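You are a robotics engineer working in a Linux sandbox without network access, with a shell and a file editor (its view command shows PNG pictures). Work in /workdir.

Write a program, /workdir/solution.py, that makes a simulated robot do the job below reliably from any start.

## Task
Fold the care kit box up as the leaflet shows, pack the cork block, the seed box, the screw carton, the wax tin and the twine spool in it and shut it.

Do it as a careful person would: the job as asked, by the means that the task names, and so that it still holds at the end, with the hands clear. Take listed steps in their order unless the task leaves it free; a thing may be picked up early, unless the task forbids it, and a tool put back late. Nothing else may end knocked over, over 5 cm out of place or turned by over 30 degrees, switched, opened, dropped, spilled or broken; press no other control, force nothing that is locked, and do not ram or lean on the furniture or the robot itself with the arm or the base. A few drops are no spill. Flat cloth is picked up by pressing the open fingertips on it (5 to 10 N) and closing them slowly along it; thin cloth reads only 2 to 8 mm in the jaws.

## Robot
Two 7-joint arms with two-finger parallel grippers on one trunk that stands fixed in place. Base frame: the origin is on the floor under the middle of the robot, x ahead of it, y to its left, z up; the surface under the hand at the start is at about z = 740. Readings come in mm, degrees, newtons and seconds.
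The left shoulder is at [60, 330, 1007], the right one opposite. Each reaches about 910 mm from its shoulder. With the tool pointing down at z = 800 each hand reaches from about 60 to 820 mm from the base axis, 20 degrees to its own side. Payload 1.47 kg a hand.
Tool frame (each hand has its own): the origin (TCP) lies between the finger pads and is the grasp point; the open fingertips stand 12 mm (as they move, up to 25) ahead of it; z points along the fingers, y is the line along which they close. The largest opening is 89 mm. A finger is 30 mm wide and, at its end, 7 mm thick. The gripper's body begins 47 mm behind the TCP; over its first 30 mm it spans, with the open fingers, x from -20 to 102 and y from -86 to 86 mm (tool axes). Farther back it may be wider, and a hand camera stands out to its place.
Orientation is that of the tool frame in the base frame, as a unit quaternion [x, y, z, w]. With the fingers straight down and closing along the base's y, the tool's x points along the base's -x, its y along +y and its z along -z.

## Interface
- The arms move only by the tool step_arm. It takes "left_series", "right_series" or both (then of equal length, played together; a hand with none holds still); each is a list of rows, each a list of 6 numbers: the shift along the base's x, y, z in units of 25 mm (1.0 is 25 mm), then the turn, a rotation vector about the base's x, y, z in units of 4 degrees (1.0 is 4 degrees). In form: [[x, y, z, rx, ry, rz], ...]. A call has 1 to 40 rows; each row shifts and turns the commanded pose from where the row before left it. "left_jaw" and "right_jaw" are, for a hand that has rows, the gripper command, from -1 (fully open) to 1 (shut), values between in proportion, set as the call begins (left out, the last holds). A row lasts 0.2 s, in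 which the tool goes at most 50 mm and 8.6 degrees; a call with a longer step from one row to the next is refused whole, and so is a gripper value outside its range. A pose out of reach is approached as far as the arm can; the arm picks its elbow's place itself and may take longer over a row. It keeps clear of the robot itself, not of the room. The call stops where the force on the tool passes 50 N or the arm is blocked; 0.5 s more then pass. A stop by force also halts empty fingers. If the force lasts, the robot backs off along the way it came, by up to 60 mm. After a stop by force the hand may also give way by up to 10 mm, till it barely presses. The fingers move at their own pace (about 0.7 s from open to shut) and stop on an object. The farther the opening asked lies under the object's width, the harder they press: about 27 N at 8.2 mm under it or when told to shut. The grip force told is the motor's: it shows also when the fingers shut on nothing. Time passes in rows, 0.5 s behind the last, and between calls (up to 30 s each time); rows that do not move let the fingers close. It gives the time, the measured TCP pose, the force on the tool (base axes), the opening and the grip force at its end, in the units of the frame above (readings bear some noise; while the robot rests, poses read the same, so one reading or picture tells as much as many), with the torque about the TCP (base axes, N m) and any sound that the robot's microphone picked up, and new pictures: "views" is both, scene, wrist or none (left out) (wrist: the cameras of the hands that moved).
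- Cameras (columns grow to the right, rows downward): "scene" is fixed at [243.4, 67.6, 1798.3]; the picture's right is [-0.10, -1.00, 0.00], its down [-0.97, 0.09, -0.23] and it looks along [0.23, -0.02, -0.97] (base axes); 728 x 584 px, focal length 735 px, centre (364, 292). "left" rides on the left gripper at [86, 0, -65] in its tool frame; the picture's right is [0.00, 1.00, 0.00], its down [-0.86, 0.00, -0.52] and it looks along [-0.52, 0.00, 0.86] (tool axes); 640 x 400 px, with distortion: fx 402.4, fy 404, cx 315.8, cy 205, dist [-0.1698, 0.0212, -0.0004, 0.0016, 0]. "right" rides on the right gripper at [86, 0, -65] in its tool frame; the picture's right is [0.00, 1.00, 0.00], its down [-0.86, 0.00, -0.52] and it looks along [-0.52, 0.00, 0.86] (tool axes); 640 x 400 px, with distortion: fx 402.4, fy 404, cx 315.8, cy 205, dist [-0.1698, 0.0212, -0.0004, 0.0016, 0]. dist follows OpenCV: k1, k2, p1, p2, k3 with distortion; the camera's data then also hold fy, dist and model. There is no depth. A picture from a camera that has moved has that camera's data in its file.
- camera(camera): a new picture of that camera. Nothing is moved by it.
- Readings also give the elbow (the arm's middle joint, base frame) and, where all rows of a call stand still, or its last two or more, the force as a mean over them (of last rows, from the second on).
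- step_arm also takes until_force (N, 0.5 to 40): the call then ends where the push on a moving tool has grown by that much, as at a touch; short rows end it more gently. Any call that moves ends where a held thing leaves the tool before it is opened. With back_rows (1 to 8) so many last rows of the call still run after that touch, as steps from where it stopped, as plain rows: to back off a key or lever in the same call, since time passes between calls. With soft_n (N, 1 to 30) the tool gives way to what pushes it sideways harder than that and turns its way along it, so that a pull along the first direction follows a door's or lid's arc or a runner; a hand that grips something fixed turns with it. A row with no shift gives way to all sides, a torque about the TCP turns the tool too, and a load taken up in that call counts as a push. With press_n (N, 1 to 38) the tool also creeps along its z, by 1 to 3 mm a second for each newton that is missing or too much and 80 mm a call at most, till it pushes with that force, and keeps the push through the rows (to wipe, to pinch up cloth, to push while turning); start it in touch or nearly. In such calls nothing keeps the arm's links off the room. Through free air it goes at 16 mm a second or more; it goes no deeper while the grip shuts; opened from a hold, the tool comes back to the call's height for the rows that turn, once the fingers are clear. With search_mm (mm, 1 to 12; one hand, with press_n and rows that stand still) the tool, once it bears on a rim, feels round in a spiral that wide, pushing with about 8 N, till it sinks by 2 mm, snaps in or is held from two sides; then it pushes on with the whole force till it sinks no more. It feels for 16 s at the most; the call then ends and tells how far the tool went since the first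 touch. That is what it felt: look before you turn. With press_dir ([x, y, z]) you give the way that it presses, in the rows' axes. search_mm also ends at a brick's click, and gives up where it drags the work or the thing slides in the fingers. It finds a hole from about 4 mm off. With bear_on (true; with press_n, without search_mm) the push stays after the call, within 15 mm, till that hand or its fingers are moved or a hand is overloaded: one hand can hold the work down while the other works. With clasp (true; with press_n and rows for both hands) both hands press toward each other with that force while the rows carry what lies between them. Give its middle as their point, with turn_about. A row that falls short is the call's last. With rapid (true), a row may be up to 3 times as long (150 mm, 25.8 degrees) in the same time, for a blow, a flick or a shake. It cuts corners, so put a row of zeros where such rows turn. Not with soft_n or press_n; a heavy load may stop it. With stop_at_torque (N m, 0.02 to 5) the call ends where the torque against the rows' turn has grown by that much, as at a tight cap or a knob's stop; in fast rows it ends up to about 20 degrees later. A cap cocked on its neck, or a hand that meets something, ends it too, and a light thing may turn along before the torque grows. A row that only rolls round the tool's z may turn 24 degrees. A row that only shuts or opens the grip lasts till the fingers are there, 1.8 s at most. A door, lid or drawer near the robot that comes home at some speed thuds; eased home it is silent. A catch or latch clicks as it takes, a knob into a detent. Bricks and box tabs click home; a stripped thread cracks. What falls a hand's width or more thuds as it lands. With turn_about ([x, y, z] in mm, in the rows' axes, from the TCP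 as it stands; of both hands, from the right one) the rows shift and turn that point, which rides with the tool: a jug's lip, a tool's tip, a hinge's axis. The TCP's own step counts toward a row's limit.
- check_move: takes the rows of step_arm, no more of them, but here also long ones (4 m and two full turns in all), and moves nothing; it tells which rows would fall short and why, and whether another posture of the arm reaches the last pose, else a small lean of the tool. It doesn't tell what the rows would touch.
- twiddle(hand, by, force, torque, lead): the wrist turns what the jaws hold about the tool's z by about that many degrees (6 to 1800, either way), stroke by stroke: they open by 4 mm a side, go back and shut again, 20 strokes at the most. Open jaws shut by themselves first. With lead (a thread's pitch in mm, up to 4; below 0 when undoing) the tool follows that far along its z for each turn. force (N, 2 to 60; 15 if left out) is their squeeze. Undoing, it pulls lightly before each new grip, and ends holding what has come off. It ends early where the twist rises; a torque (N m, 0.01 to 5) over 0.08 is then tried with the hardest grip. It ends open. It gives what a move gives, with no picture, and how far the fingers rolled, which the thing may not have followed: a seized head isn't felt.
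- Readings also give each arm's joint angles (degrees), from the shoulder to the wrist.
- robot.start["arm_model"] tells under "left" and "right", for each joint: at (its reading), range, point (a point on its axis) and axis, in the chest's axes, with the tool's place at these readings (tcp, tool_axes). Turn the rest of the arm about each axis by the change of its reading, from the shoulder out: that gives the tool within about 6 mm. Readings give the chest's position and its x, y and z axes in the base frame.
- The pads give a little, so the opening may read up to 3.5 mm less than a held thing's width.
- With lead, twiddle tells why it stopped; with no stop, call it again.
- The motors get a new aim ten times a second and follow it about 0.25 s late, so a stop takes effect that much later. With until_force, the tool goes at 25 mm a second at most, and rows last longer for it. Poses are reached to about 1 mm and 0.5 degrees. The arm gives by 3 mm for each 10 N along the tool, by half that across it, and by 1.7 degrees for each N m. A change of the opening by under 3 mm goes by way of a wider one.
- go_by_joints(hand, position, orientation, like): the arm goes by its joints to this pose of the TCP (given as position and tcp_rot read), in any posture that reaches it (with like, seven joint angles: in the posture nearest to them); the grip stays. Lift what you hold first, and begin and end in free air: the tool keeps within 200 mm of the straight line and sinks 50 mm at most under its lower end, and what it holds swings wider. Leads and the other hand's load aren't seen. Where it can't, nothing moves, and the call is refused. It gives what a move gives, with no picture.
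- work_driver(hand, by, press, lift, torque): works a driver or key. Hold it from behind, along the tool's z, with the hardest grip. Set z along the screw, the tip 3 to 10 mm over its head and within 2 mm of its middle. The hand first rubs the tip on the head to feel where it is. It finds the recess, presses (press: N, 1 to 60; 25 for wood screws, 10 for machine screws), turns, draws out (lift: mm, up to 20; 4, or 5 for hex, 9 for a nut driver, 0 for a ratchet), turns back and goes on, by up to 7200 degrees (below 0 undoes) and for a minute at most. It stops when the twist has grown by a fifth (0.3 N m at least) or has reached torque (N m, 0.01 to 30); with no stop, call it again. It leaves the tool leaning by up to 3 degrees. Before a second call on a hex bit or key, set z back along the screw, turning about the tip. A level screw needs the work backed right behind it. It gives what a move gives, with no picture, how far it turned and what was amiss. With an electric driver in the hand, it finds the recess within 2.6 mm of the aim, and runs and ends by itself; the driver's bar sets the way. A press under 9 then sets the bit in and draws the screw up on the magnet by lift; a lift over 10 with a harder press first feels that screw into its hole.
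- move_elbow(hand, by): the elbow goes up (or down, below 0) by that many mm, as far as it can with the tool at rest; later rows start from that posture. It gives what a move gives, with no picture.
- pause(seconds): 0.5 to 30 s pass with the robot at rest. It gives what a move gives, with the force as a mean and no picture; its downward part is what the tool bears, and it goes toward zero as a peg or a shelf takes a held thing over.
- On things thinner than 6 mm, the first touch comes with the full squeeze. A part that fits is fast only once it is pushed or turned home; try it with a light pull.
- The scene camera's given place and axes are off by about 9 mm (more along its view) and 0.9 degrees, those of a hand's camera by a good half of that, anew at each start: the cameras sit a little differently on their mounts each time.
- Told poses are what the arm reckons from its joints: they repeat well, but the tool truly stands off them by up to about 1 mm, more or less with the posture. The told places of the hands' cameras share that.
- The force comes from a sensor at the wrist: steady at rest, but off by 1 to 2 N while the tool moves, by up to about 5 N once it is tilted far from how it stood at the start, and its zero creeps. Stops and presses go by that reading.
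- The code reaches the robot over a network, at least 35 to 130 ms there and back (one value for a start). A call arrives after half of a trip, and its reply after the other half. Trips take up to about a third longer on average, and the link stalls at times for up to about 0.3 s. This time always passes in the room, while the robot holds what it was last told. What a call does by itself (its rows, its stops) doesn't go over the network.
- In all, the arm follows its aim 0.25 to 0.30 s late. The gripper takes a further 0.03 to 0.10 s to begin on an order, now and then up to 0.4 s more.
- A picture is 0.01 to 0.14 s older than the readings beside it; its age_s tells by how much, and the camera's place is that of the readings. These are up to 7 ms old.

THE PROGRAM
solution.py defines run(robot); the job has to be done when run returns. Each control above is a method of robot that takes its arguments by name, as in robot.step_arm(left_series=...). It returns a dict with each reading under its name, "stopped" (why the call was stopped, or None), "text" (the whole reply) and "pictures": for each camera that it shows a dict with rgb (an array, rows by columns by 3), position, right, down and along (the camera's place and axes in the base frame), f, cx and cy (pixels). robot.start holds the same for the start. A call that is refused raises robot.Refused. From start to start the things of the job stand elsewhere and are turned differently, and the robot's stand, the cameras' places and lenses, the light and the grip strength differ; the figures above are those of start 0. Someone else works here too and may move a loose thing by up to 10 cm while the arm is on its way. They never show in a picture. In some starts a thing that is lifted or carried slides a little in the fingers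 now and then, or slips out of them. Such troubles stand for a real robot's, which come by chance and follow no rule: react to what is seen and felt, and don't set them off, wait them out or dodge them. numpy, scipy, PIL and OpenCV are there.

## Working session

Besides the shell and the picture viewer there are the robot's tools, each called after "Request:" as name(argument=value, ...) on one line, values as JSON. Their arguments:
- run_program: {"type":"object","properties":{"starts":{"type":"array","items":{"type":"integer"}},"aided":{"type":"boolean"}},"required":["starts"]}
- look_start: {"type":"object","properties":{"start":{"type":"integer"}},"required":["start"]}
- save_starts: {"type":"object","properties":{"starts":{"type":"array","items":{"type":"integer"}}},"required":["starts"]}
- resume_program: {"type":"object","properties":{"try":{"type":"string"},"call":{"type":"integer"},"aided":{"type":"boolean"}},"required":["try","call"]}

Start 0 reads:
t: 0.0
left_position: [414.1, 207.2, 1070.8]
left_tcp_rot: [0.001, 1.0, -0.001, 0.001]
left_contact_force: [0.0, 0.0, 0.0]
left_wrist_torque: [0.0, 0.0, 0.0]
left_finger_gap: 88.8
left_grip_force: 0.0
left_joint angles: [37.6, -21.2, -15.2, 120.2, -5.5, 80.2, -155.7]
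left_elbow: [22.1, 376.9, 1298.0]
right_position: [422.5, -188.5, 1050.4]
right_tcp_rot: [-0.001, 1.0, 0.001, 0.001]
right_contact_force: [0.0, 0.0, 0.0]
right_wrist_torque: [0.0, 0.0, 0.0]
right_finger_gap: 88.8
right_grip_force: 0.1
right_joint angles: [82.3, -29.5, -48.4, 120.2, -21.9, 80.9, -138.7]
right_elbow: [82.8, -448.1, 1279.0]
chest position: [0.1, -0.1, 1007.0]
chest axes: [[1.0, -0.0002, 0.0], [0.0002, 1.0, 0.0], [0.0, 0.0, 1.0]]
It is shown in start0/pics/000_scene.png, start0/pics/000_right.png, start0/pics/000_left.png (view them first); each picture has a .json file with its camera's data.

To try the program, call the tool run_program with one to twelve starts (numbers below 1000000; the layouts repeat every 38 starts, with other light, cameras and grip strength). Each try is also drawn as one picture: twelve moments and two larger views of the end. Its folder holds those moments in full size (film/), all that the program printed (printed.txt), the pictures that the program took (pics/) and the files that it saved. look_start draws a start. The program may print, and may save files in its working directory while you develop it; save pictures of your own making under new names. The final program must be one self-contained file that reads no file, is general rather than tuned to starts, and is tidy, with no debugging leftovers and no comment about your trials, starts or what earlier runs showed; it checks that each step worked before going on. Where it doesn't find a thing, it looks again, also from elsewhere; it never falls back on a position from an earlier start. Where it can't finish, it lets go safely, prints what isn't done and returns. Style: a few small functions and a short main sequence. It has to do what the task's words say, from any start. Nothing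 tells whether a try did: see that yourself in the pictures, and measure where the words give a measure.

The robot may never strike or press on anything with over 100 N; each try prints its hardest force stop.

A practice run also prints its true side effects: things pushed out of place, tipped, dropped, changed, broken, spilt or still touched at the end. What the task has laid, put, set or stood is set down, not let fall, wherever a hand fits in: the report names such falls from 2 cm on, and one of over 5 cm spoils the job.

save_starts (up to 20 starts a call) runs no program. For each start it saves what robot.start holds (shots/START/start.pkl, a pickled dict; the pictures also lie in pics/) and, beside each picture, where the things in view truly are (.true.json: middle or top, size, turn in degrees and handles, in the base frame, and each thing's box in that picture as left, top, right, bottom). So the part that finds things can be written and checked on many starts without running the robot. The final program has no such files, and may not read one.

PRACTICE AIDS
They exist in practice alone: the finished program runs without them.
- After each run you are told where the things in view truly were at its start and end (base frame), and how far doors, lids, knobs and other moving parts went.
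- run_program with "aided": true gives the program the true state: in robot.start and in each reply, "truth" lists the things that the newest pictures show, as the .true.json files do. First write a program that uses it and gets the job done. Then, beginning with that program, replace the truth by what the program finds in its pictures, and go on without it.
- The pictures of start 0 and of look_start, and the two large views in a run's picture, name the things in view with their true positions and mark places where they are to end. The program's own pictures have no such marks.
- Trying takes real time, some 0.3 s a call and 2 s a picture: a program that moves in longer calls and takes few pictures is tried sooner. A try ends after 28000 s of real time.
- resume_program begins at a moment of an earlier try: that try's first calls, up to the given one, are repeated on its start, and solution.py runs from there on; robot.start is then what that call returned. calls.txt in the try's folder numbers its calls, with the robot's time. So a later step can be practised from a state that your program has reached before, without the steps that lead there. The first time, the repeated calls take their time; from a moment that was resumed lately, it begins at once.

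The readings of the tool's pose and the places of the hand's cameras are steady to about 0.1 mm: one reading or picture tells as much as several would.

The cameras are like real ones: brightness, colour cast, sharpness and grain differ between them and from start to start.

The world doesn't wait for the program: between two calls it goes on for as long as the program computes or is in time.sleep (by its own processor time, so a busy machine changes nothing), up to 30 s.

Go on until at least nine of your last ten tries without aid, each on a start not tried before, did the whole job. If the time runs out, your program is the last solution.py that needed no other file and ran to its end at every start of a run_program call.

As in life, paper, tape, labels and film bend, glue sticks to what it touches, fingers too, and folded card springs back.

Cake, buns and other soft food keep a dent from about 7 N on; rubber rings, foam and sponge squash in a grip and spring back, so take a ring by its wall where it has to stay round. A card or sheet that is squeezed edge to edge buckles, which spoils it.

```bash
cd /workdir; ls -laR . | head -50; cat start0/pics/*.json; nproc; free -g; python3 -c "import numpy, scipy, cv2, PIL; print(numpy.__version__, scipy.__version__, cv2.__version__, PIL.__version__)"
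```

```text
.:
total 16
drwxr-xr-x  4 agent agent 4096 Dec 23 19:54 .
drwxr-xr-x 22 root  root  4096 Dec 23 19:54 ..
drwxr-xr-x  2 agent agent 4096 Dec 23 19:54 pics
drwxr-xr-x  3 agent agent 4096 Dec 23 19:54 start0

./pics:
total 8
drwxr-xr-x 2 agent agent 4096 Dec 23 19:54 .
drwxr-xr-x 4 agent agent 4096 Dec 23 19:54 ..

./start0:
total 12
drwxr-xr-x 3 agent agent 4096 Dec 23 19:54 .
drwxr-xr-x 4 agent agent 4096 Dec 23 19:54 ..
drwxr-xr-x 2 agent agent 4096 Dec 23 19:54 pics

./start0/pics:
total 1228
drwxr-xr-x 2 agent agent   4096 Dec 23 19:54 .
drwxr-xr-x 3 agent agent   4096 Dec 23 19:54 ..
-rw-r--r-- 1 agent agent    270 Jan  1  1970 000_left.json
-rw-r--r-- 1 agent agent 320613 Jan  1  1970 000_left.png
-rw-r--r-- 1 agent agent    271 Jan  1  1970 000_right.json
-rw-r--r-- 1 agent agent 389475 Jan  1  1970 000_right.png
-rw-r--r-- 1 agent agent    196 Jan  1  1970 000_scene.json
-rw-r--r-- 1 agent agent 519879 Jan  1  1970 000_scene.png
{"position": [326.6, 207.4, 1135.1], "right": [0.0014, 1.0, -0.0023], "down": [0.8552, 0.0, 0.5183], "along": [0.5183, -0.0027, -0.8552], "f": 402.4, "cx": 315.8, "cy": 205.0, "fy": 404.0, "dist": [-0.1698, 0.0212, -0.0004, 0.0016, 0], "model": "radial", "age_s": 0.103}{"position": [335.2, -189.5, 1116.0], "right": [-0.0008, 1.0, 0.0012], "down": [0.855, 0.0001, 0.5186], "along": [0.5186, 0.0014, -0.855], "f": 402.4, "cx": 315.8, "cy": 205.0, "fy": 404.0, "dist": [-0.1698, 0.0212, -0.0004, 0.0016, 0], "model": "radial", "age_s": 0.098}{"position": [243.4, 67.6, 1798.3], "right": [-0.0957, -0.9954, 0.0], "down": [-0.9681, 0.0931, -0.2325], "along": [0.2314, -0.0223, -0.9726], "f": 734.9, "cx": 364.0, "cy": 292.0, "age_s": 0.127}2
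               total        used        free      shared  buff/cache   available
Mem:               3           0           3           0           0           3
Swap:              0           0           0
2.3.5 1.16.1 4.12.0 12.3.0
```

View /workdir/start0/pics/000_scene.png

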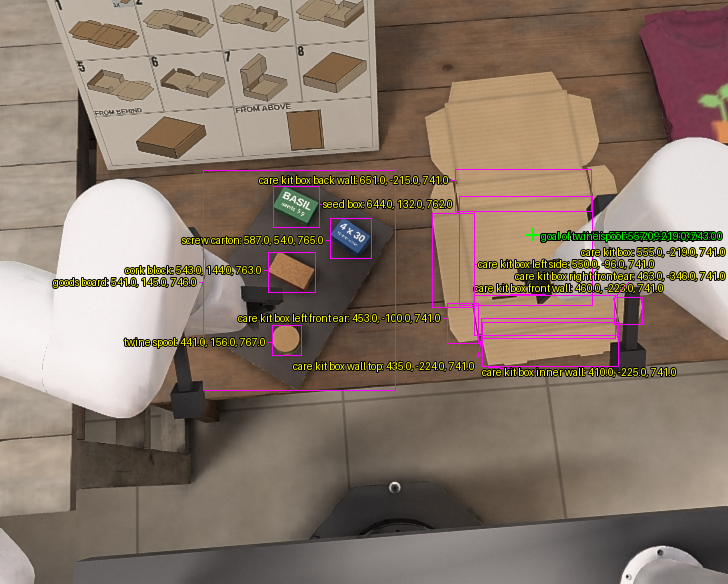

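View /workdir/start0/pics/000_left.png

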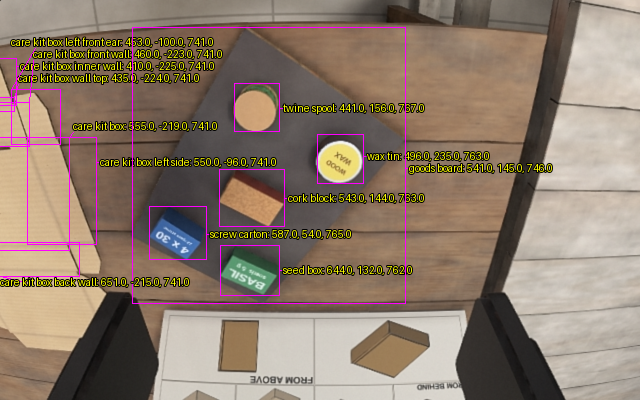

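View /workdir/start0/pics/000_right.png

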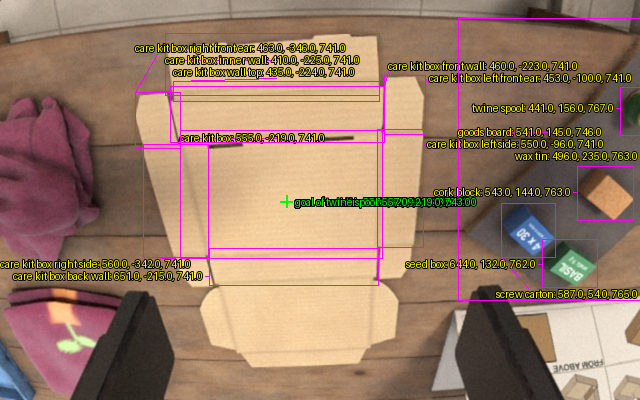

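Request:
save_starts(starts=[0,1,2,3,4,5,6,7,8,9,10,11,12,13,14,15,16,17,18,19])

```text
shots/0: start.pkl, pics/000_scene.true.json, pics/000_right.true.json, pics/000_left.true.json
shots/1: start.pkl, pics/000_scene.true.json, pics/000_right.true.json, pics/000_left.true.json
shots/2: start.pkl, pics/000_scene.true.json, pics/000_right.true.json, pics/000_left.true.json
shots/3: start.pkl, pics/000_scene.true.json, pics/000_right.true.json, pics/000_left.true.json
shots/4: start.pkl, pics/000_scene.true.json, pics/000_right.true.json, pics/000_left.true.json
shots/5: start.pkl, pics/000_scene.true.json, pics/000_right.true.json, pics/000_left.true.json
shots/6: start.pkl, pics/000_scene.true.json, pics/000_right.true.json, pics/000_left.true.json
shots/7: start.pkl, pics/000_scene.true.json, pics/000_right.true.json, pics/000_left.true.json
shots/8: start.pkl, pics/000_scene.true.json, pics/000_right.true.json, pics/000_left.true.json
shots/9: start.pkl, pics/000_scene.true.json, pics/000_right.true.json, pics/000_left.true.json
shots/10: start.pkl, pics/000_scene.true.json, pics/000_right.true.json, pics/000_left.true.json
shots/11: start.pkl, pics/000_scene.true.json, pics/000_right.true.json, pics/000_left.true.json
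shots/12: start.pkl, pics/000_scene.true.json, pics/000_right.true.json, pics/000_left.true.json
shots/13: start.pkl, pics/000_scene.true.json, pics/000_right.true.json, pics/000_left.true.json
shots/14: start.pkl, pics/000_scene.true.json, pics/000_right.true.json, pics/000_left.true.json
shots/15: start.pkl, pics/000_scene.true.json, pics/000_right.true.json, pics/000_left.true.json
shots/16: start.pkl, pics/000_scene.true.json, pics/000_right.true.json, pics/000_left.true.json
shots/17: start.pkl, pics/000_scene.true.json, pics/000_right.true.json, pics/000_left.true.json
shots/18: start.pkl, pics/000_scene.true.json, pics/000_right.true.json, pics/000_left.true.json
shots/19: start.pkl, pics/000_scene.true.json, pics/000_right.true.json, pics/000_left.true.json
```

```bash
cd /workdir; ls shots/0 shots/0/pics; python3 -c "
import json,pickle
for c in ['scene','right','left']:
    d=json.load(open(f'shots/0/pics/000_{c}.true.json'))
    print(c)
    for x in (d if isinstance(d,list) else d.items()): print('  ',x)
s=pickle.load(open('shots/0/start.pkl','rb'))
for k,v in s.items():
    if k!='pictures': print(k, v)
print({k:{kk:(vv if kk!='rgb' else vv.shape) for kk,vv in v.items()} for k,v in s['pictures'].items()})
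"
```

```text
shots/0:
pics
start.pkl

shots/0/pics:
000_left.json
000_left.png
000_left.true.json
000_right.json
000_right.png
000_right.true.json
000_scene.json
000_scene.png
000_scene.true.json
scene
   ('time_s', 0.0)
   ('things', [{'name': 'care kit box', 'centre': [555.0, -219.0, 741.0], 'size': [203.0, 148.0, 3.0], 'yaw': -88.0, 'tilt': 0, 'foot_top_z': [740.0, 743.0], 'box': [459, 196, 592, 305]}, {'name': 'cork block', 'centre': [543.0, 144.0, 763.0], 'size': [60.0, 34.0, 22.0], 'yaw': -122.0, 'tilt': 0, 'foot_top_z': [752.0, 774.0], 'box': [268, 252, 315, 292]}, {'name': 'care kit box inside', 'top': [557.0, -219.0, 743.0], 'size': [176.0, 111.0], 'yaw': -88.0}, {'name': 'seed box', 'centre': [644.0, 132.0, 762.0], 'size': [58.0, 36.0, 20.0], 'yaw': -121.0, 'tilt': 0, 'foot_top_z': [752.0, 772.0], 'box': [273, 186, 319, 227]}, {'name': 'screw carton', 'centre': [587.0, 54.0, 765.0], 'size': [50.0, 32.0, 26.0], 'yaw': -130.0, 'tilt': 0, 'foot_top_z': [752.0, 778.0], 'box': [330, 218, 371, 258]}, {'name': 'wax tin', 'centre': [496.0, 235.0, 763.0], 'size': [46.0, 46.0, 22.0], 'yaw': -125.0, 'tilt': 0, 'foot_top_z': [752.0, 774.0]}, {'name': 'twine spool', 'centre': [441.0, 156.0, 767.0], 'size': [38.0, 38.0, 30.0], 'yaw': -125.0, 'tilt': 0, 'foot_top_z': [752.0, 782.0], 'box': [272, 325, 301, 355]}, {'name': 'care kit box wall top', 'centre': [435.0, -224.0, 741.0], 'moves': 'turns', 'axis': [-0.04, 1.0, 0.0], 'pivot': [438.0, -224.0, 741.0], 'now': -0.0, 'shut_open': [90.0, 0.0], 'box': [481, 318, 615, 338]}, {'name': 'care kit box inner wall', 'centre': [410.0, -225.0, 741.0], 'handles': [[397.0, -226.0, 741.0]], 'moves': 'turns', 'axis': [-0.04, 1.0, 0.0], 'pivot': [432.0, -224.0, 741.0], 'now': 0.0, 'shut_open': [90.0, 0.0], 'box': [482, 322, 618, 366]}, {'name':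 'care kit box front wall', 'centre': [460.0, -223.0, 741.0], 'moves': 'turns', 'axis': [-0.04, 1.0, 0.0], 'pivot': [481.0, -222.0, 741.0], 'now': -0.0, 'shut_open': [90.0, 0.0], 'box': [474, 295, 617, 335]}, {'name': 'care kit box left front ear', 'centre': [453.0, -100.0, 741.0], 'handles': [[432.0, -110.0, 741.0]], 'moves': 'turns', 'axis': [-0.04, 1.0, 0.0], 'pivot': [480.0, -98.0, 741.0], 'now': -0.0, 'shut_open': [90.0, 0.0], 'box': [447, 303, 478, 343]}, {'name': 'care kit box left side', 'centre': [550.0, -96.0, 741.0], 'moves': 'turns', 'axis': [1.0, 0.04, 0.0], 'pivot': [551.0, -118.0, 741.0], 'now': 0.0, 'shut_open': [90.0, 0.0], 'box': [432, 213, 474, 307]}, {'name': 'care kit box right front ear', 'centre': [463.0, -346.0, 741.0], 'handles': [[442.0, -343.0, 741.0]], 'moves': 'turns', 'axis': [-0.04, 1.0, 0.0], 'pivot': [490.0, -346.0, 741.0], 'now': -0.0, 'shut_open': [90.0, 0.0], 'box': [614, 297, 642, 324]}, {'name': 'goods board', 'centre': [541.0, 145.0, 746.0], 'size': [190.0, 280.0, 12.0], 'yaw': -125.0, 'tilt': 0, 'foot_top_z': [740.0, 752.0], 'box': [203, 170, 395, 390]}, {'name': 'care kit box right side', 'centre': [560.0, -342.0, 741.0], 'moves': 'turns', 'axis': [-1.0, -0.04, 0.0], 'pivot': [560.0, -320.0, 741.0], 'now': 0.0, 'shut_open': [90.0, 0.0]}, {'name': 'care kit box back wall', 'centre': [651.0, -215.0, 741.0], 'moves': 'turns', 'axis': [0.04, -1.0, 0.0], 'pivot': [629.0, -216.0, 741.0], 'now': -0.0, 'shut_open': [90.0, 0.0], 'box': [455, 169, 591, 211]}])
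right
   ('time_s', 0.0)
   ('things', [{'name': 'care kit box', 'centre': [555.0, -219.0, 741.0], 'size': [203.0, 148.0, 3.0], 'yaw': -88.0, 'tilt': 0, 'foot_top_z': [740.0, 743.0], 'box': [180, 130, 382, 258]}, {'name': 'cork block', 'centre': [543.0, 144.0, 763.0], 'size': [60.0, 34.0, 22.0], 'yaw': -122.0, 'tilt': 0, 'foot_top_z': [752.0, 774.0], 'box': [577, 166, 633, 220]}, {'name': 'care kit box inside', 'top': [557.0, -219.0, 743.0], 'size': [176.0, 111.0], 'yaw': -88.0}, {'name': 'seed box', 'centre': [644.0, 132.0, 762.0], 'size': [58.0, 36.0, 20.0], 'yaw': -121.0, 'tilt': 0, 'foot_top_z': [752.0, 772.0], 'box': [542, 239, 597, 287]}, {'name': 'screw carton', 'centre': [587.0, 54.0, 765.0], 'size': [50.0, 32.0, 26.0], 'yaw': -130.0, 'tilt': 0, 'foot_top_z': [752.0, 778.0], 'box': [501, 203, 555, 257]}, {'name': 'wax tin', 'centre': [496.0, 235.0, 763.0], 'size': [46.0, 46.0, 22.0], 'yaw': -125.0, 'tilt': 0, 'foot_top_z': [752.0, 774.0], 'box': [657, 148, 663, 171]}, {'name': 'twine spool', 'centre': [441.0, 156.0, 767.0], 'size': [38.0, 38.0, 30.0], 'yaw': -125.0, 'tilt': 0, 'foot_top_z': [752.0, 782.0], 'box': [620, 87, 661, 135]}, {'name': 'care kit box wall top', 'centre': [435.0, -224.0, 741.0], 'moves': 'turns', 'axis': [-0.04, 1.0, 0.0], 'pivot': [438.0, -224.0, 741.0], 'now': -0.0, 'shut_open': [90.0, 0.0], 'box': [173, 81, 379, 101]}, {'name': 'care kit box inner wall', 'centre': [410.0, -225.0, 741.0], 'handles': [[397.0, -226.0, 741.0]], 'moves': 'turns', 'axis': [-0.04, 1.0, 0.0], 'pivot': [432.0, -224.0, 741.0], 'now': 0.0, 'shut_open': [90.0, 0.0], 'box': [165, 33, 379, 95]}, {'name': 'care kit box front wall', 'centre': [460.0, -223.0, 741.0], 'moves': 'turns', 'axis': [-0.04, 1.0, 0.0], 'pivot': [481.0, -222.0, 741.0], 'now': -0.0, 'shut_open': [90.0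, 0.0], 'box': [170, 86, 384, 142]}, {'name': 'care kit box left front ear', 'centre': [453.0, -100.0, 741.0], 'handles': [[432.0, -110.0, 741.0]], 'moves': 'turns', 'axis': [-0.04, 1.0, 0.0], 'pivot': [480.0, -98.0, 741.0], 'now': -0.0, 'shut_open': [90.0, 0.0], 'box': [384, 75, 425, 134]}, {'name': 'care kit box left side', 'centre': [550.0, -96.0, 741.0], 'moves': 'turns', 'axis': [1.0, 0.04, 0.0], 'pivot': [551.0, -118.0, 741.0], 'now': 0.0, 'shut_open': [90.0, 0.0], 'box': [377, 129, 423, 247]}, {'name': 'care kit box right front ear', 'centre': [463.0, -346.0, 741.0], 'handles': [[442.0, -343.0, 741.0]], 'moves': 'turns', 'axis': [-0.04, 1.0, 0.0], 'pivot': [490.0, -346.0, 741.0], 'now': -0.0, 'shut_open': [90.0, 0.0], 'box': [135, 92, 180, 148]}, {'name': 'goods board', 'centre': [541.0, 145.0, 746.0], 'size': [190.0, 280.0, 12.0], 'yaw': -125.0, 'tilt': 0, 'foot_top_z': [740.0, 752.0], 'box': [458, 18, 660, 300]}, {'name': 'care kit box right side', 'centre': [560.0, -342.0, 741.0], 'moves': 'turns', 'axis': [-1.0, -0.04, 0.0], 'pivot': [560.0, -320.0, 741.0], 'now': 0.0, 'shut_open': [90.0, 0.0], 'box': [143, 144, 208, 257]}, {'name': 'care kit box back wall', 'centre': [651.0, -215.0, 741.0], 'moves': 'turns', 'axis': [0.04, -1.0, 0.0], 'pivot': [629.0, -216.0, 741.0], 'now': -0.0, 'shut_open': [90.0, 0.0], 'box': [209, 248, 378, 285]}])
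left
   ('time_s', 0.0)
   ('things', [{'name': 'care kit box', 'centre': [555.0, -219.0, 741.0], 'size': [203.0, 148.0, 3.0], 'yaw': -88.0, 'tilt': 0, 'foot_top_z': [740.0, 743.0], 'box': [-27, 137, 69, 250]}, {'name': 'cork block', 'centre': [543.0, 144.0, 763.0], 'size': [60.0, 34.0, 22.0], 'yaw': -122.0, 'tilt': 0, 'foot_top_z': [752.0, 774.0], 'box': [219, 169, 284, 226]}, {'name': 'care kit box inside', 'top': [557.0, -219.0, 743.0], 'size': [176.0, 111.0], 'yaw': -88.0}, {'name': 'seed box', 'centre': [644.0, 132.0, 762.0], 'size': [58.0, 36.0, 20.0], 'yaw': -121.0, 'tilt': 0, 'foot_top_z': [752.0, 772.0], 'box': [220, 245, 279, 295]}, {'name': 'screw carton', 'centre': [587.0, 54.0, 765.0], 'size': [50.0, 32.0, 26.0], 'yaw': -130.0, 'tilt': 0, 'foot_top_z': [752.0, 778.0], 'box': [149, 206, 206, 259]}, {'name': 'wax tin', 'centre': [496.0, 235.0, 763.0], 'size': [46.0, 46.0, 22.0], 'yaw': -125.0, 'tilt': 0, 'foot_top_z': [752.0, 774.0], 'box': [317, 134, 363, 183]}, {'name': 'twine spool', 'centre': [441.0, 156.0, 767.0], 'size': [38.0, 38.0, 30.0], 'yaw': -125.0, 'tilt': 0, 'foot_top_z': [752.0, 782.0], 'box': [234, 83, 279, 131]}, {'name': 'care kit box wall top', 'centre': [435.0, -224.0, 741.0], 'moves': 'turns', 'axis': [-0.04, 1.0, 0.0], 'pivot': [438.0, -224.0, 741.0], 'now': -0.0, 'shut_open': [90.0, 0.0], 'box': [-24, 97, 14, 111]}, {'name': 'care kit box inner wall', 'centre': [410.0, -225.0, 741.0], 'handles': [[397.0, -226.0, 741.0]], 'moves': 'turns', 'axis': [-0.04, 1.0, 0.0], 'pivot': [432.0, -224.0, 741.0], 'now': 0.0, 'shut_open': [90.0, 0.0], 'box': [-23, 58, 16, 105]}, {'name': 'care kit box front wall', 'centre': [460.0, -223.0, 741.0], 'moves': 'turns', 'axis': [-0.04, 1.0, 0.0], 'pivot': [481.0, -222.0, 741.0], 'now': -0.0, 'shut_open': [90.0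, 0.0], 'box': [-26, 102, 29, 146]}, {'name': 'care kit box left front ear', 'centre': [453.0, -100.0, 741.0], 'handles': [[432.0, -110.0, 741.0]], 'moves': 'turns', 'axis': [-0.04, 1.0, 0.0], 'pivot': [480.0, -98.0, 741.0], 'now': -0.0, 'shut_open': [90.0, 0.0], 'box': [11, 89, 60, 144]}, {'name': 'care kit box left side', 'centre': [550.0, -96.0, 741.0], 'moves': 'turns', 'axis': [1.0, 0.04, 0.0], 'pivot': [551.0, -118.0, 741.0], 'now': 0.0, 'shut_open': [90.0, 0.0], 'box': [27, 137, 96, 244]}, {'name': 'care kit box right front ear', 'centre': [463.0, -346.0, 741.0], 'handles': [[442.0, -343.0, 741.0]], 'moves': 'turns', 'axis': [-0.04, 1.0, 0.0], 'pivot': [490.0, -346.0, 741.0], 'now': -0.0, 'shut_open': [90.0, 0.0]}, {'name': 'goods board', 'centre': [541.0, 145.0, 746.0], 'size': [190.0, 280.0, 12.0], 'yaw': -125.0, 'tilt': 0, 'foot_top_z': [740.0, 752.0], 'box': [132, 27, 405, 303]}, {'name': 'care kit box right side', 'centre': [560.0, -342.0, 741.0], 'moves': 'turns', 'axis': [-1.0, -0.04, 0.0], 'pivot': [560.0, -320.0, 741.0], 'now': 0.0, 'shut_open': [90.0, 0.0]}, {'name': 'care kit box back wall', 'centre': [651.0, -215.0, 741.0], 'moves': 'turns', 'axis': [0.04, -1.0, 0.0], 'pivot': [629.0, -216.0, 741.0], 'now': -0.0, 'shut_open': [90.0, 0.0], 'box': [-27, 242, 79, 276]}])
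stopped None
text t: 0.0
left_position: [414.1, 207.2, 1070.8]
left_tcp_rot: [0.001, 1.0, -0.001, 0.001]
left_contact_force: [0.0, 0.0, 0.0]
left_wrist_torque: [0.0, 0.0, 0.0]
left_finger_gap: 88.8
left_grip_force: 0.0
left_joint angles: [37.6, -21.2, -15.2, 120.2, -5.5, 80.2, -155.7]
left_elbow: [22.1, 376.9, 1298.0]
right_position: [422.5, -188.5, 1050.4]
right_tcp_rot: [-0.001, 1.0, 0.001, 0.001]
right_contact_force: [0.0, 0.0, 0.0]
right_wrist_torque: [0.0, 0.0, 0.0]
right_finger_gap: 88.8
right_grip_force: 0.1
right_joint angles: [82.3, -29.5, -48.4, 120.2, -21.9, 80.9, -138.7]
right_elbow: [82.8, -448.1, 1279.0]
chest position: [0.1, -0.1, 1007.0]
chest axes: [[1.0, -0.0002, 0.0], [0.0002, 1.0, 0.0], [0.0, 0.0, 1.0]]
t 0.0
left_position [414.1, 207.2, 1070.8]
left_tcp_rot [0.001, 1.0, -0.001, 0.001]
left_contact_force [0.0, 0.0, 0.0]
left_wrist_torque [0.0, 0.0, 0.0]
left_finger_gap 88.8
left_grip_force 0.0
left_joint angles [37.6, -21.2, -15.2, 120.2, -5.5, 80.2, -155.7]
left_elbow [22.1, 376.9, 1298.0]
right_position [422.5, -188.5, 1050.4]
right_tcp_rot [-0.001, 1.0, 0.001, 0.001]
right_contact_force [0.0, 0.0, 0.0]
right_wrist_torque [0.0, 0.0, 0.0]
right_finger_gap 88.8
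right_grip_force 0.1
right_joint angles [82.3, -29.5, -48.4, 120.2, -21.9, 80.9, -138.7]
right_elbow [82.8, -448.1, 1279.0]
chest position [0.1, -0.1, 1007.0]
chest axes [[1.0, -0.0002, 0.0], [0.0002, 1.0, 0.0], [0.0, 0.0, 1.0]]
arm_model {'left': {'at': [37.6, -21.22, -15.16, 120.2, -5.46, 80.22, -155.73], 'range': [[-175.0, 175.0], [-116.0, 118.0], [-175.0, 175.0], [-3.0, 181.0], [-175.0, 175.0], [-95.0, 178.0], [-175.0, 175.0]], 'point': [[60.0, 330.0, 0.0], [60.0, 330.0, 0.0], [-24.0, 394.7, 273.1], [21.8, 376.8, 291.5], [344.3, 239.0, 310.3], [344.3, 239.0, 310.3], [413.7, 207.5, 213.5]], 'axis': [[0.0, 0.0, -1.0], [0.6101, 0.7923, 0.0], [0.2867, -0.2208, -0.9322], [0.3956, 0.9135, -0.0947], [-0.8983, 0.4064, 0.1671], [0.412, 0.9112, -0.0009], [-0.0022, 0.002, 1.0]], 'slides': [False, False, False, False, False, False, False], 'tcp': [414.1, 207.2, 63.7], 'tool_axes': [[-1.0, 0.0011, -0.0022], [0.0011, 1.0, -0.002], [0.0022, -0.002, -1.0]]}, 'right': {'at': [82.26, -29.48, -48.43, 120.18, -21.9, 80.92, -138.71], 'range': [[-175.0, 175.0], [-116.0, 118.0], [-175.0, 175.0], [-3.0, 181.0], [-175.0, 175.0], [-95.0, 178.0], [-175.0, 175.0]], 'point': [[60.0, -330.0, 0.0], [60.0, -330.0, 0.0], [40.6, -472.9, 255.1], [83.6, -448.1, 272.2], [365.0, -238.9, 290.0], [365.0, -238.9, 290.0], [422.3, -188.5, 193.2]], 'axis': [[0.0, 0.0, 1.0], [-0.9909, 0.1347, 0.0], [-0.0663, -0.4876, 0.8705], [-0.5697, 0.7348, 0.3682], [0.7415, 0.6528, -0.1554], [-0.6608, 0.7506, -0.0003], [0.0021, 0.0015, -1.0]], 'slides': [False, False, False, False, False, False, False], 'tcp': [422.6, -188.3, 43.4], 'tool_axes': [[-1.0, -0.0012, -0.0021], [-0.0012, 1.0, 0.0015], [0.0021, 0.0015, -1.0]]}}
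{'scene': {'position': array([ 243.4,   67.6, 1798.3]), 'right': array([-0.0957, -0.9954,  0.    ]), 'down': array([-0.9681,  0.0931, -0.2325]), 'along': array([ 0.2314, -0.0223, -0.9726]), 'f': 734.9, 'cx': 364.0, 'cy': 292.0, 'age_s': 0.127, 'rgb': (584, 728, 3)}, 'right': {'position': array([ 335.2, -189.5, 1116. ]), 'right': array([-8.0e-04,  1.0e+00,  1.2e-03]), 'down': array([8.550e-01, 1.000e-04, 5.186e-01]), 'along': array([ 0.5186,  0.0014, -0.855 ]), 'f': 402.4, 'cx': 315.8, 'cy': 205.0, 'fy': 404.0, 'dist': array([-0.1698,  0.0212, -0.0004,  0.0016,  0.    ]), 'model': 'radial', 'age_s': 0.098, 'rgb': (400, 640, 3)}, 'left': {'position': array([ 326.6,  207.4, 1135.1]), 'right': array([ 0.0014,  1.    , -0.0023]), 'down': array([0.8552, 0.    , 0.5183]), 'along': array([ 0.5183, -0.0027, -0.8552]), 'f': 402.4, 'cx': 315.8, 'cy': 205.0, 'fy': 404.0, 'dist': array([-0.1698,  0.0212, -0.0004,  0.0016,  0.    ]), 'model': 'radial', 'age_s': 0.103, 'rgb': (400, 640, 3)}}
```

Request:
save_starts(starts=[20,21,22,23,24,25,26,27])

```text
shots/20: start.pkl, pics/000_scene.true.json, pics/000_right.true.json, pics/000_left.true.json
shots/21: start.pkl, pics/000_scene.true.json, pics/000_right.true.json, pics/000_left.true.json
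shots/22: start.pkl, pics/000_scene.true.json, pics/000_right.true.json, pics/000_left.true.json
shots/23: start.pkl, pics/000_scene.true.json, pics/000_right.true.json, pics/000_left.true.json
shots/24: start.pkl, pics/000_scene.true.json, pics/000_right.true.json, pics/000_left.true.json
shots/25: start.pkl, pics/000_scene.true.json, pics/000_right.true.json, pics/000_left.true.json
shots/26: start.pkl, pics/000_scene.true.json, pics/000_right.true.json, pics/000_left.true.json
shots/27: start.pkl, pics/000_scene.true.json, pics/000_right.true.json, pics/000_left.true.json
```

```bash
cd /workdir; mkdir -p my; cat > my/sheet.py <<'E'
import sys,cv2,numpy as np
def sheet(files,out,cols=3,scale=1.0,labels=None):
    ims=[cv2.imread(f) if isinstance(f,str) else f for f in files]
    ims=[cv2.resize(i,None,fx=scale,fy=scale,interpolation=cv2.INTER_AREA if scale<1 else cv2.INTER_CUBIC) for i in ims]
    h=max(i.shape[0] for i in ims);w=max(i.shape[1] for i in ims)
    rows=(len(ims)+cols-1)//cols
    S=np.zeros((rows*h,cols*w,3),np.uint8)
    for k,i in enumerate(ims):
        S[k//cols*h:k//cols*h+i.shape[0],k%cols*w:k%cols*w+i.shape[1]]=i
        l=labels[k] if labels else (files[k][-28:] if isinstance(files[k],str) else str(k))
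        cv2.putText(S,l,(k%cols*w+4,k//cols*h+14),0,0.45,(0,255,255),1)
    cv2.imwrite(out,S)
if __name__=='__main__':
    sheet(sys.argv[4:],sys.argv[1],int(sys.argv[2]),float(sys.argv[3]))
E
python3 my/sheet.py my/s1.png 4 0.66 $(for i in $(seq 0 11); do echo shots/$i/pics/000_scene.png; done)
python3 my/sheet.py my/s2.png 4 0.66 $(for i in $(seq 12 27); do echo shots/$i/pics/000_scene.png; done)
python3 -c "
import json
for i in range(28):
    d={}
    for c in ['scene','right','left']:
        for t in json.load(open(f'shots/{i}/pics/000_{c}.true.json'))['things']: d[t['name']]=t
    b=d['care kit box'];g=d['goods board']
    print(i,b['centre'],b['size'],b['yaw'],'board',g['centre'],g['yaw'],[ (d[n]['centre'][:2],d[n]['yaw']) if n in d else None for n in ['cork block','seed box','screw carton','wax tin','twine spool']], set(tuple(d[n]['size']) for n in ['cork block','seed box','screw carton','wax tin','twine spool'] if n in d).__len__())
print(set(d))
"
```

```text
0 [555.0, -219.0, 741.0] [203.0, 148.0, 3.0] -88.0 board [541.0, 145.0, 746.0] -125.0 [([543.0, 144.0], -122.0), ([644.0, 132.0], -121.0), ([587.0, 54.0], -130.0), ([496.0, 235.0], -125.0), ([441.0, 156.0], -125.0)] 5
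1 [579.0, -211.0, 741.0] [203.0, 148.0, 3.0] -83.0 board [548.0, 213.0, 746.0] 13.0 [([547.0, 215.0], 16.0), ([480.0, 292.0], 17.0), ([574.0, 312.0], 8.0), ([521.0, 117.0], 13.0), ([614.0, 138.0], 13.0)] 5
2 [544.0, -78.0, 741.0] [203.0, 148.0, 3.0] -115.0 board [541.0, 225.0, 746.0] 55.0 [([539.0, 226.0], 58.0), ([438.0, 238.0], 59.0), ([494.0, 316.0], 50.0), ([586.0, 135.0], 55.0), ([641.0, 214.0], 55.0)] 5
3 [530.0, -230.0, 741.0] [203.0, 148.0, 3.0] -90.0 board [558.0, 105.0, 746.0] 176.0 [([557.0, 103.0], 179.0), ([599.0, 10.0], -180.0), ([504.0, 19.0], 171.0), ([611.0, 190.0], 176.0), ([516.0, 196.0], 176.0)] 5
4 [501.0, -241.0, 741.0] [203.0, 148.0, 3.0] -85.0 board [540.0, 222.0, 746.0] -93.0 [([542.0, 221.0], -90.0), ([634.0, 265.0], -89.0), ([628.0, 170.0], -98.0), ([454.0, 273.0], -93.0), ([450.0, 178.0], -93.0)] 5
5 [447.0, -149.0, 741.0] [203.0, 148.0, 3.0] -103.0 board [491.0, 182.0, 746.0] 32.0 [([489.0, 184.0], 35.0), ([401.0, 234.0], 36.0), ([483.0, 284.0], 27.0), ([497.0, 82.0], 32.0), ([578.0, 133.0], 32.0)] 5
6 [490.0, -221.0, 741.0] [203.0, 148.0, 3.0] -83.0 board [533.0, 111.0, 746.0] -175.0 [([534.0, 109.0], -172.0), ([590.0, 24.0], -171.0), ([494.0, 17.0], -180.0), ([573.0, 203.0], -175.0), ([477.0, 194.0], -175.0)] 5
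7 [592.0, -252.0, 741.0] [203.0, 148.0, 3.0] -107.0 board [515.0, 143.0, 746.0] 164.0 [([515.0, 141.0], 167.0), ([537.0, 42.0], 168.0), ([445.0, 69.0], 159.0), ([585.0, 215.0], 164.0), ([493.0, 241.0], 164.0)] 5
8 [580.0, -281.0, 741.0] [203.0, 148.0, 3.0] -91.0 board [577.0, 126.0, 746.0] 16.0 [([577.0, 128.0], 19.0), ([506.0, 202.0], 20.0), ([599.0, 226.0], 11.0), ([555.0, 28.0], 16.0), ([647.0, 54.0], 16.0)] 5
9 [617.0, -219.0, 741.0] [203.0, 148.0, 3.0] -110.0 board [608.0, 144.0, 746.0] -101.0 [([610.0, 144.0], -98.0), ([707.0, 174.0], -97.0), ([687.0, 80.0], -106.0), ([530.0, 207.0], -101.0), ([513.0, 113.0], -101.0)] 5Traceback (most recent call last):
  File "<string>", line 7, in <module>
    b=d['care kit box'];g=d['goods board']
                          ~^^^^^^^^^^^^^^^
KeyError: 'goods board'
```

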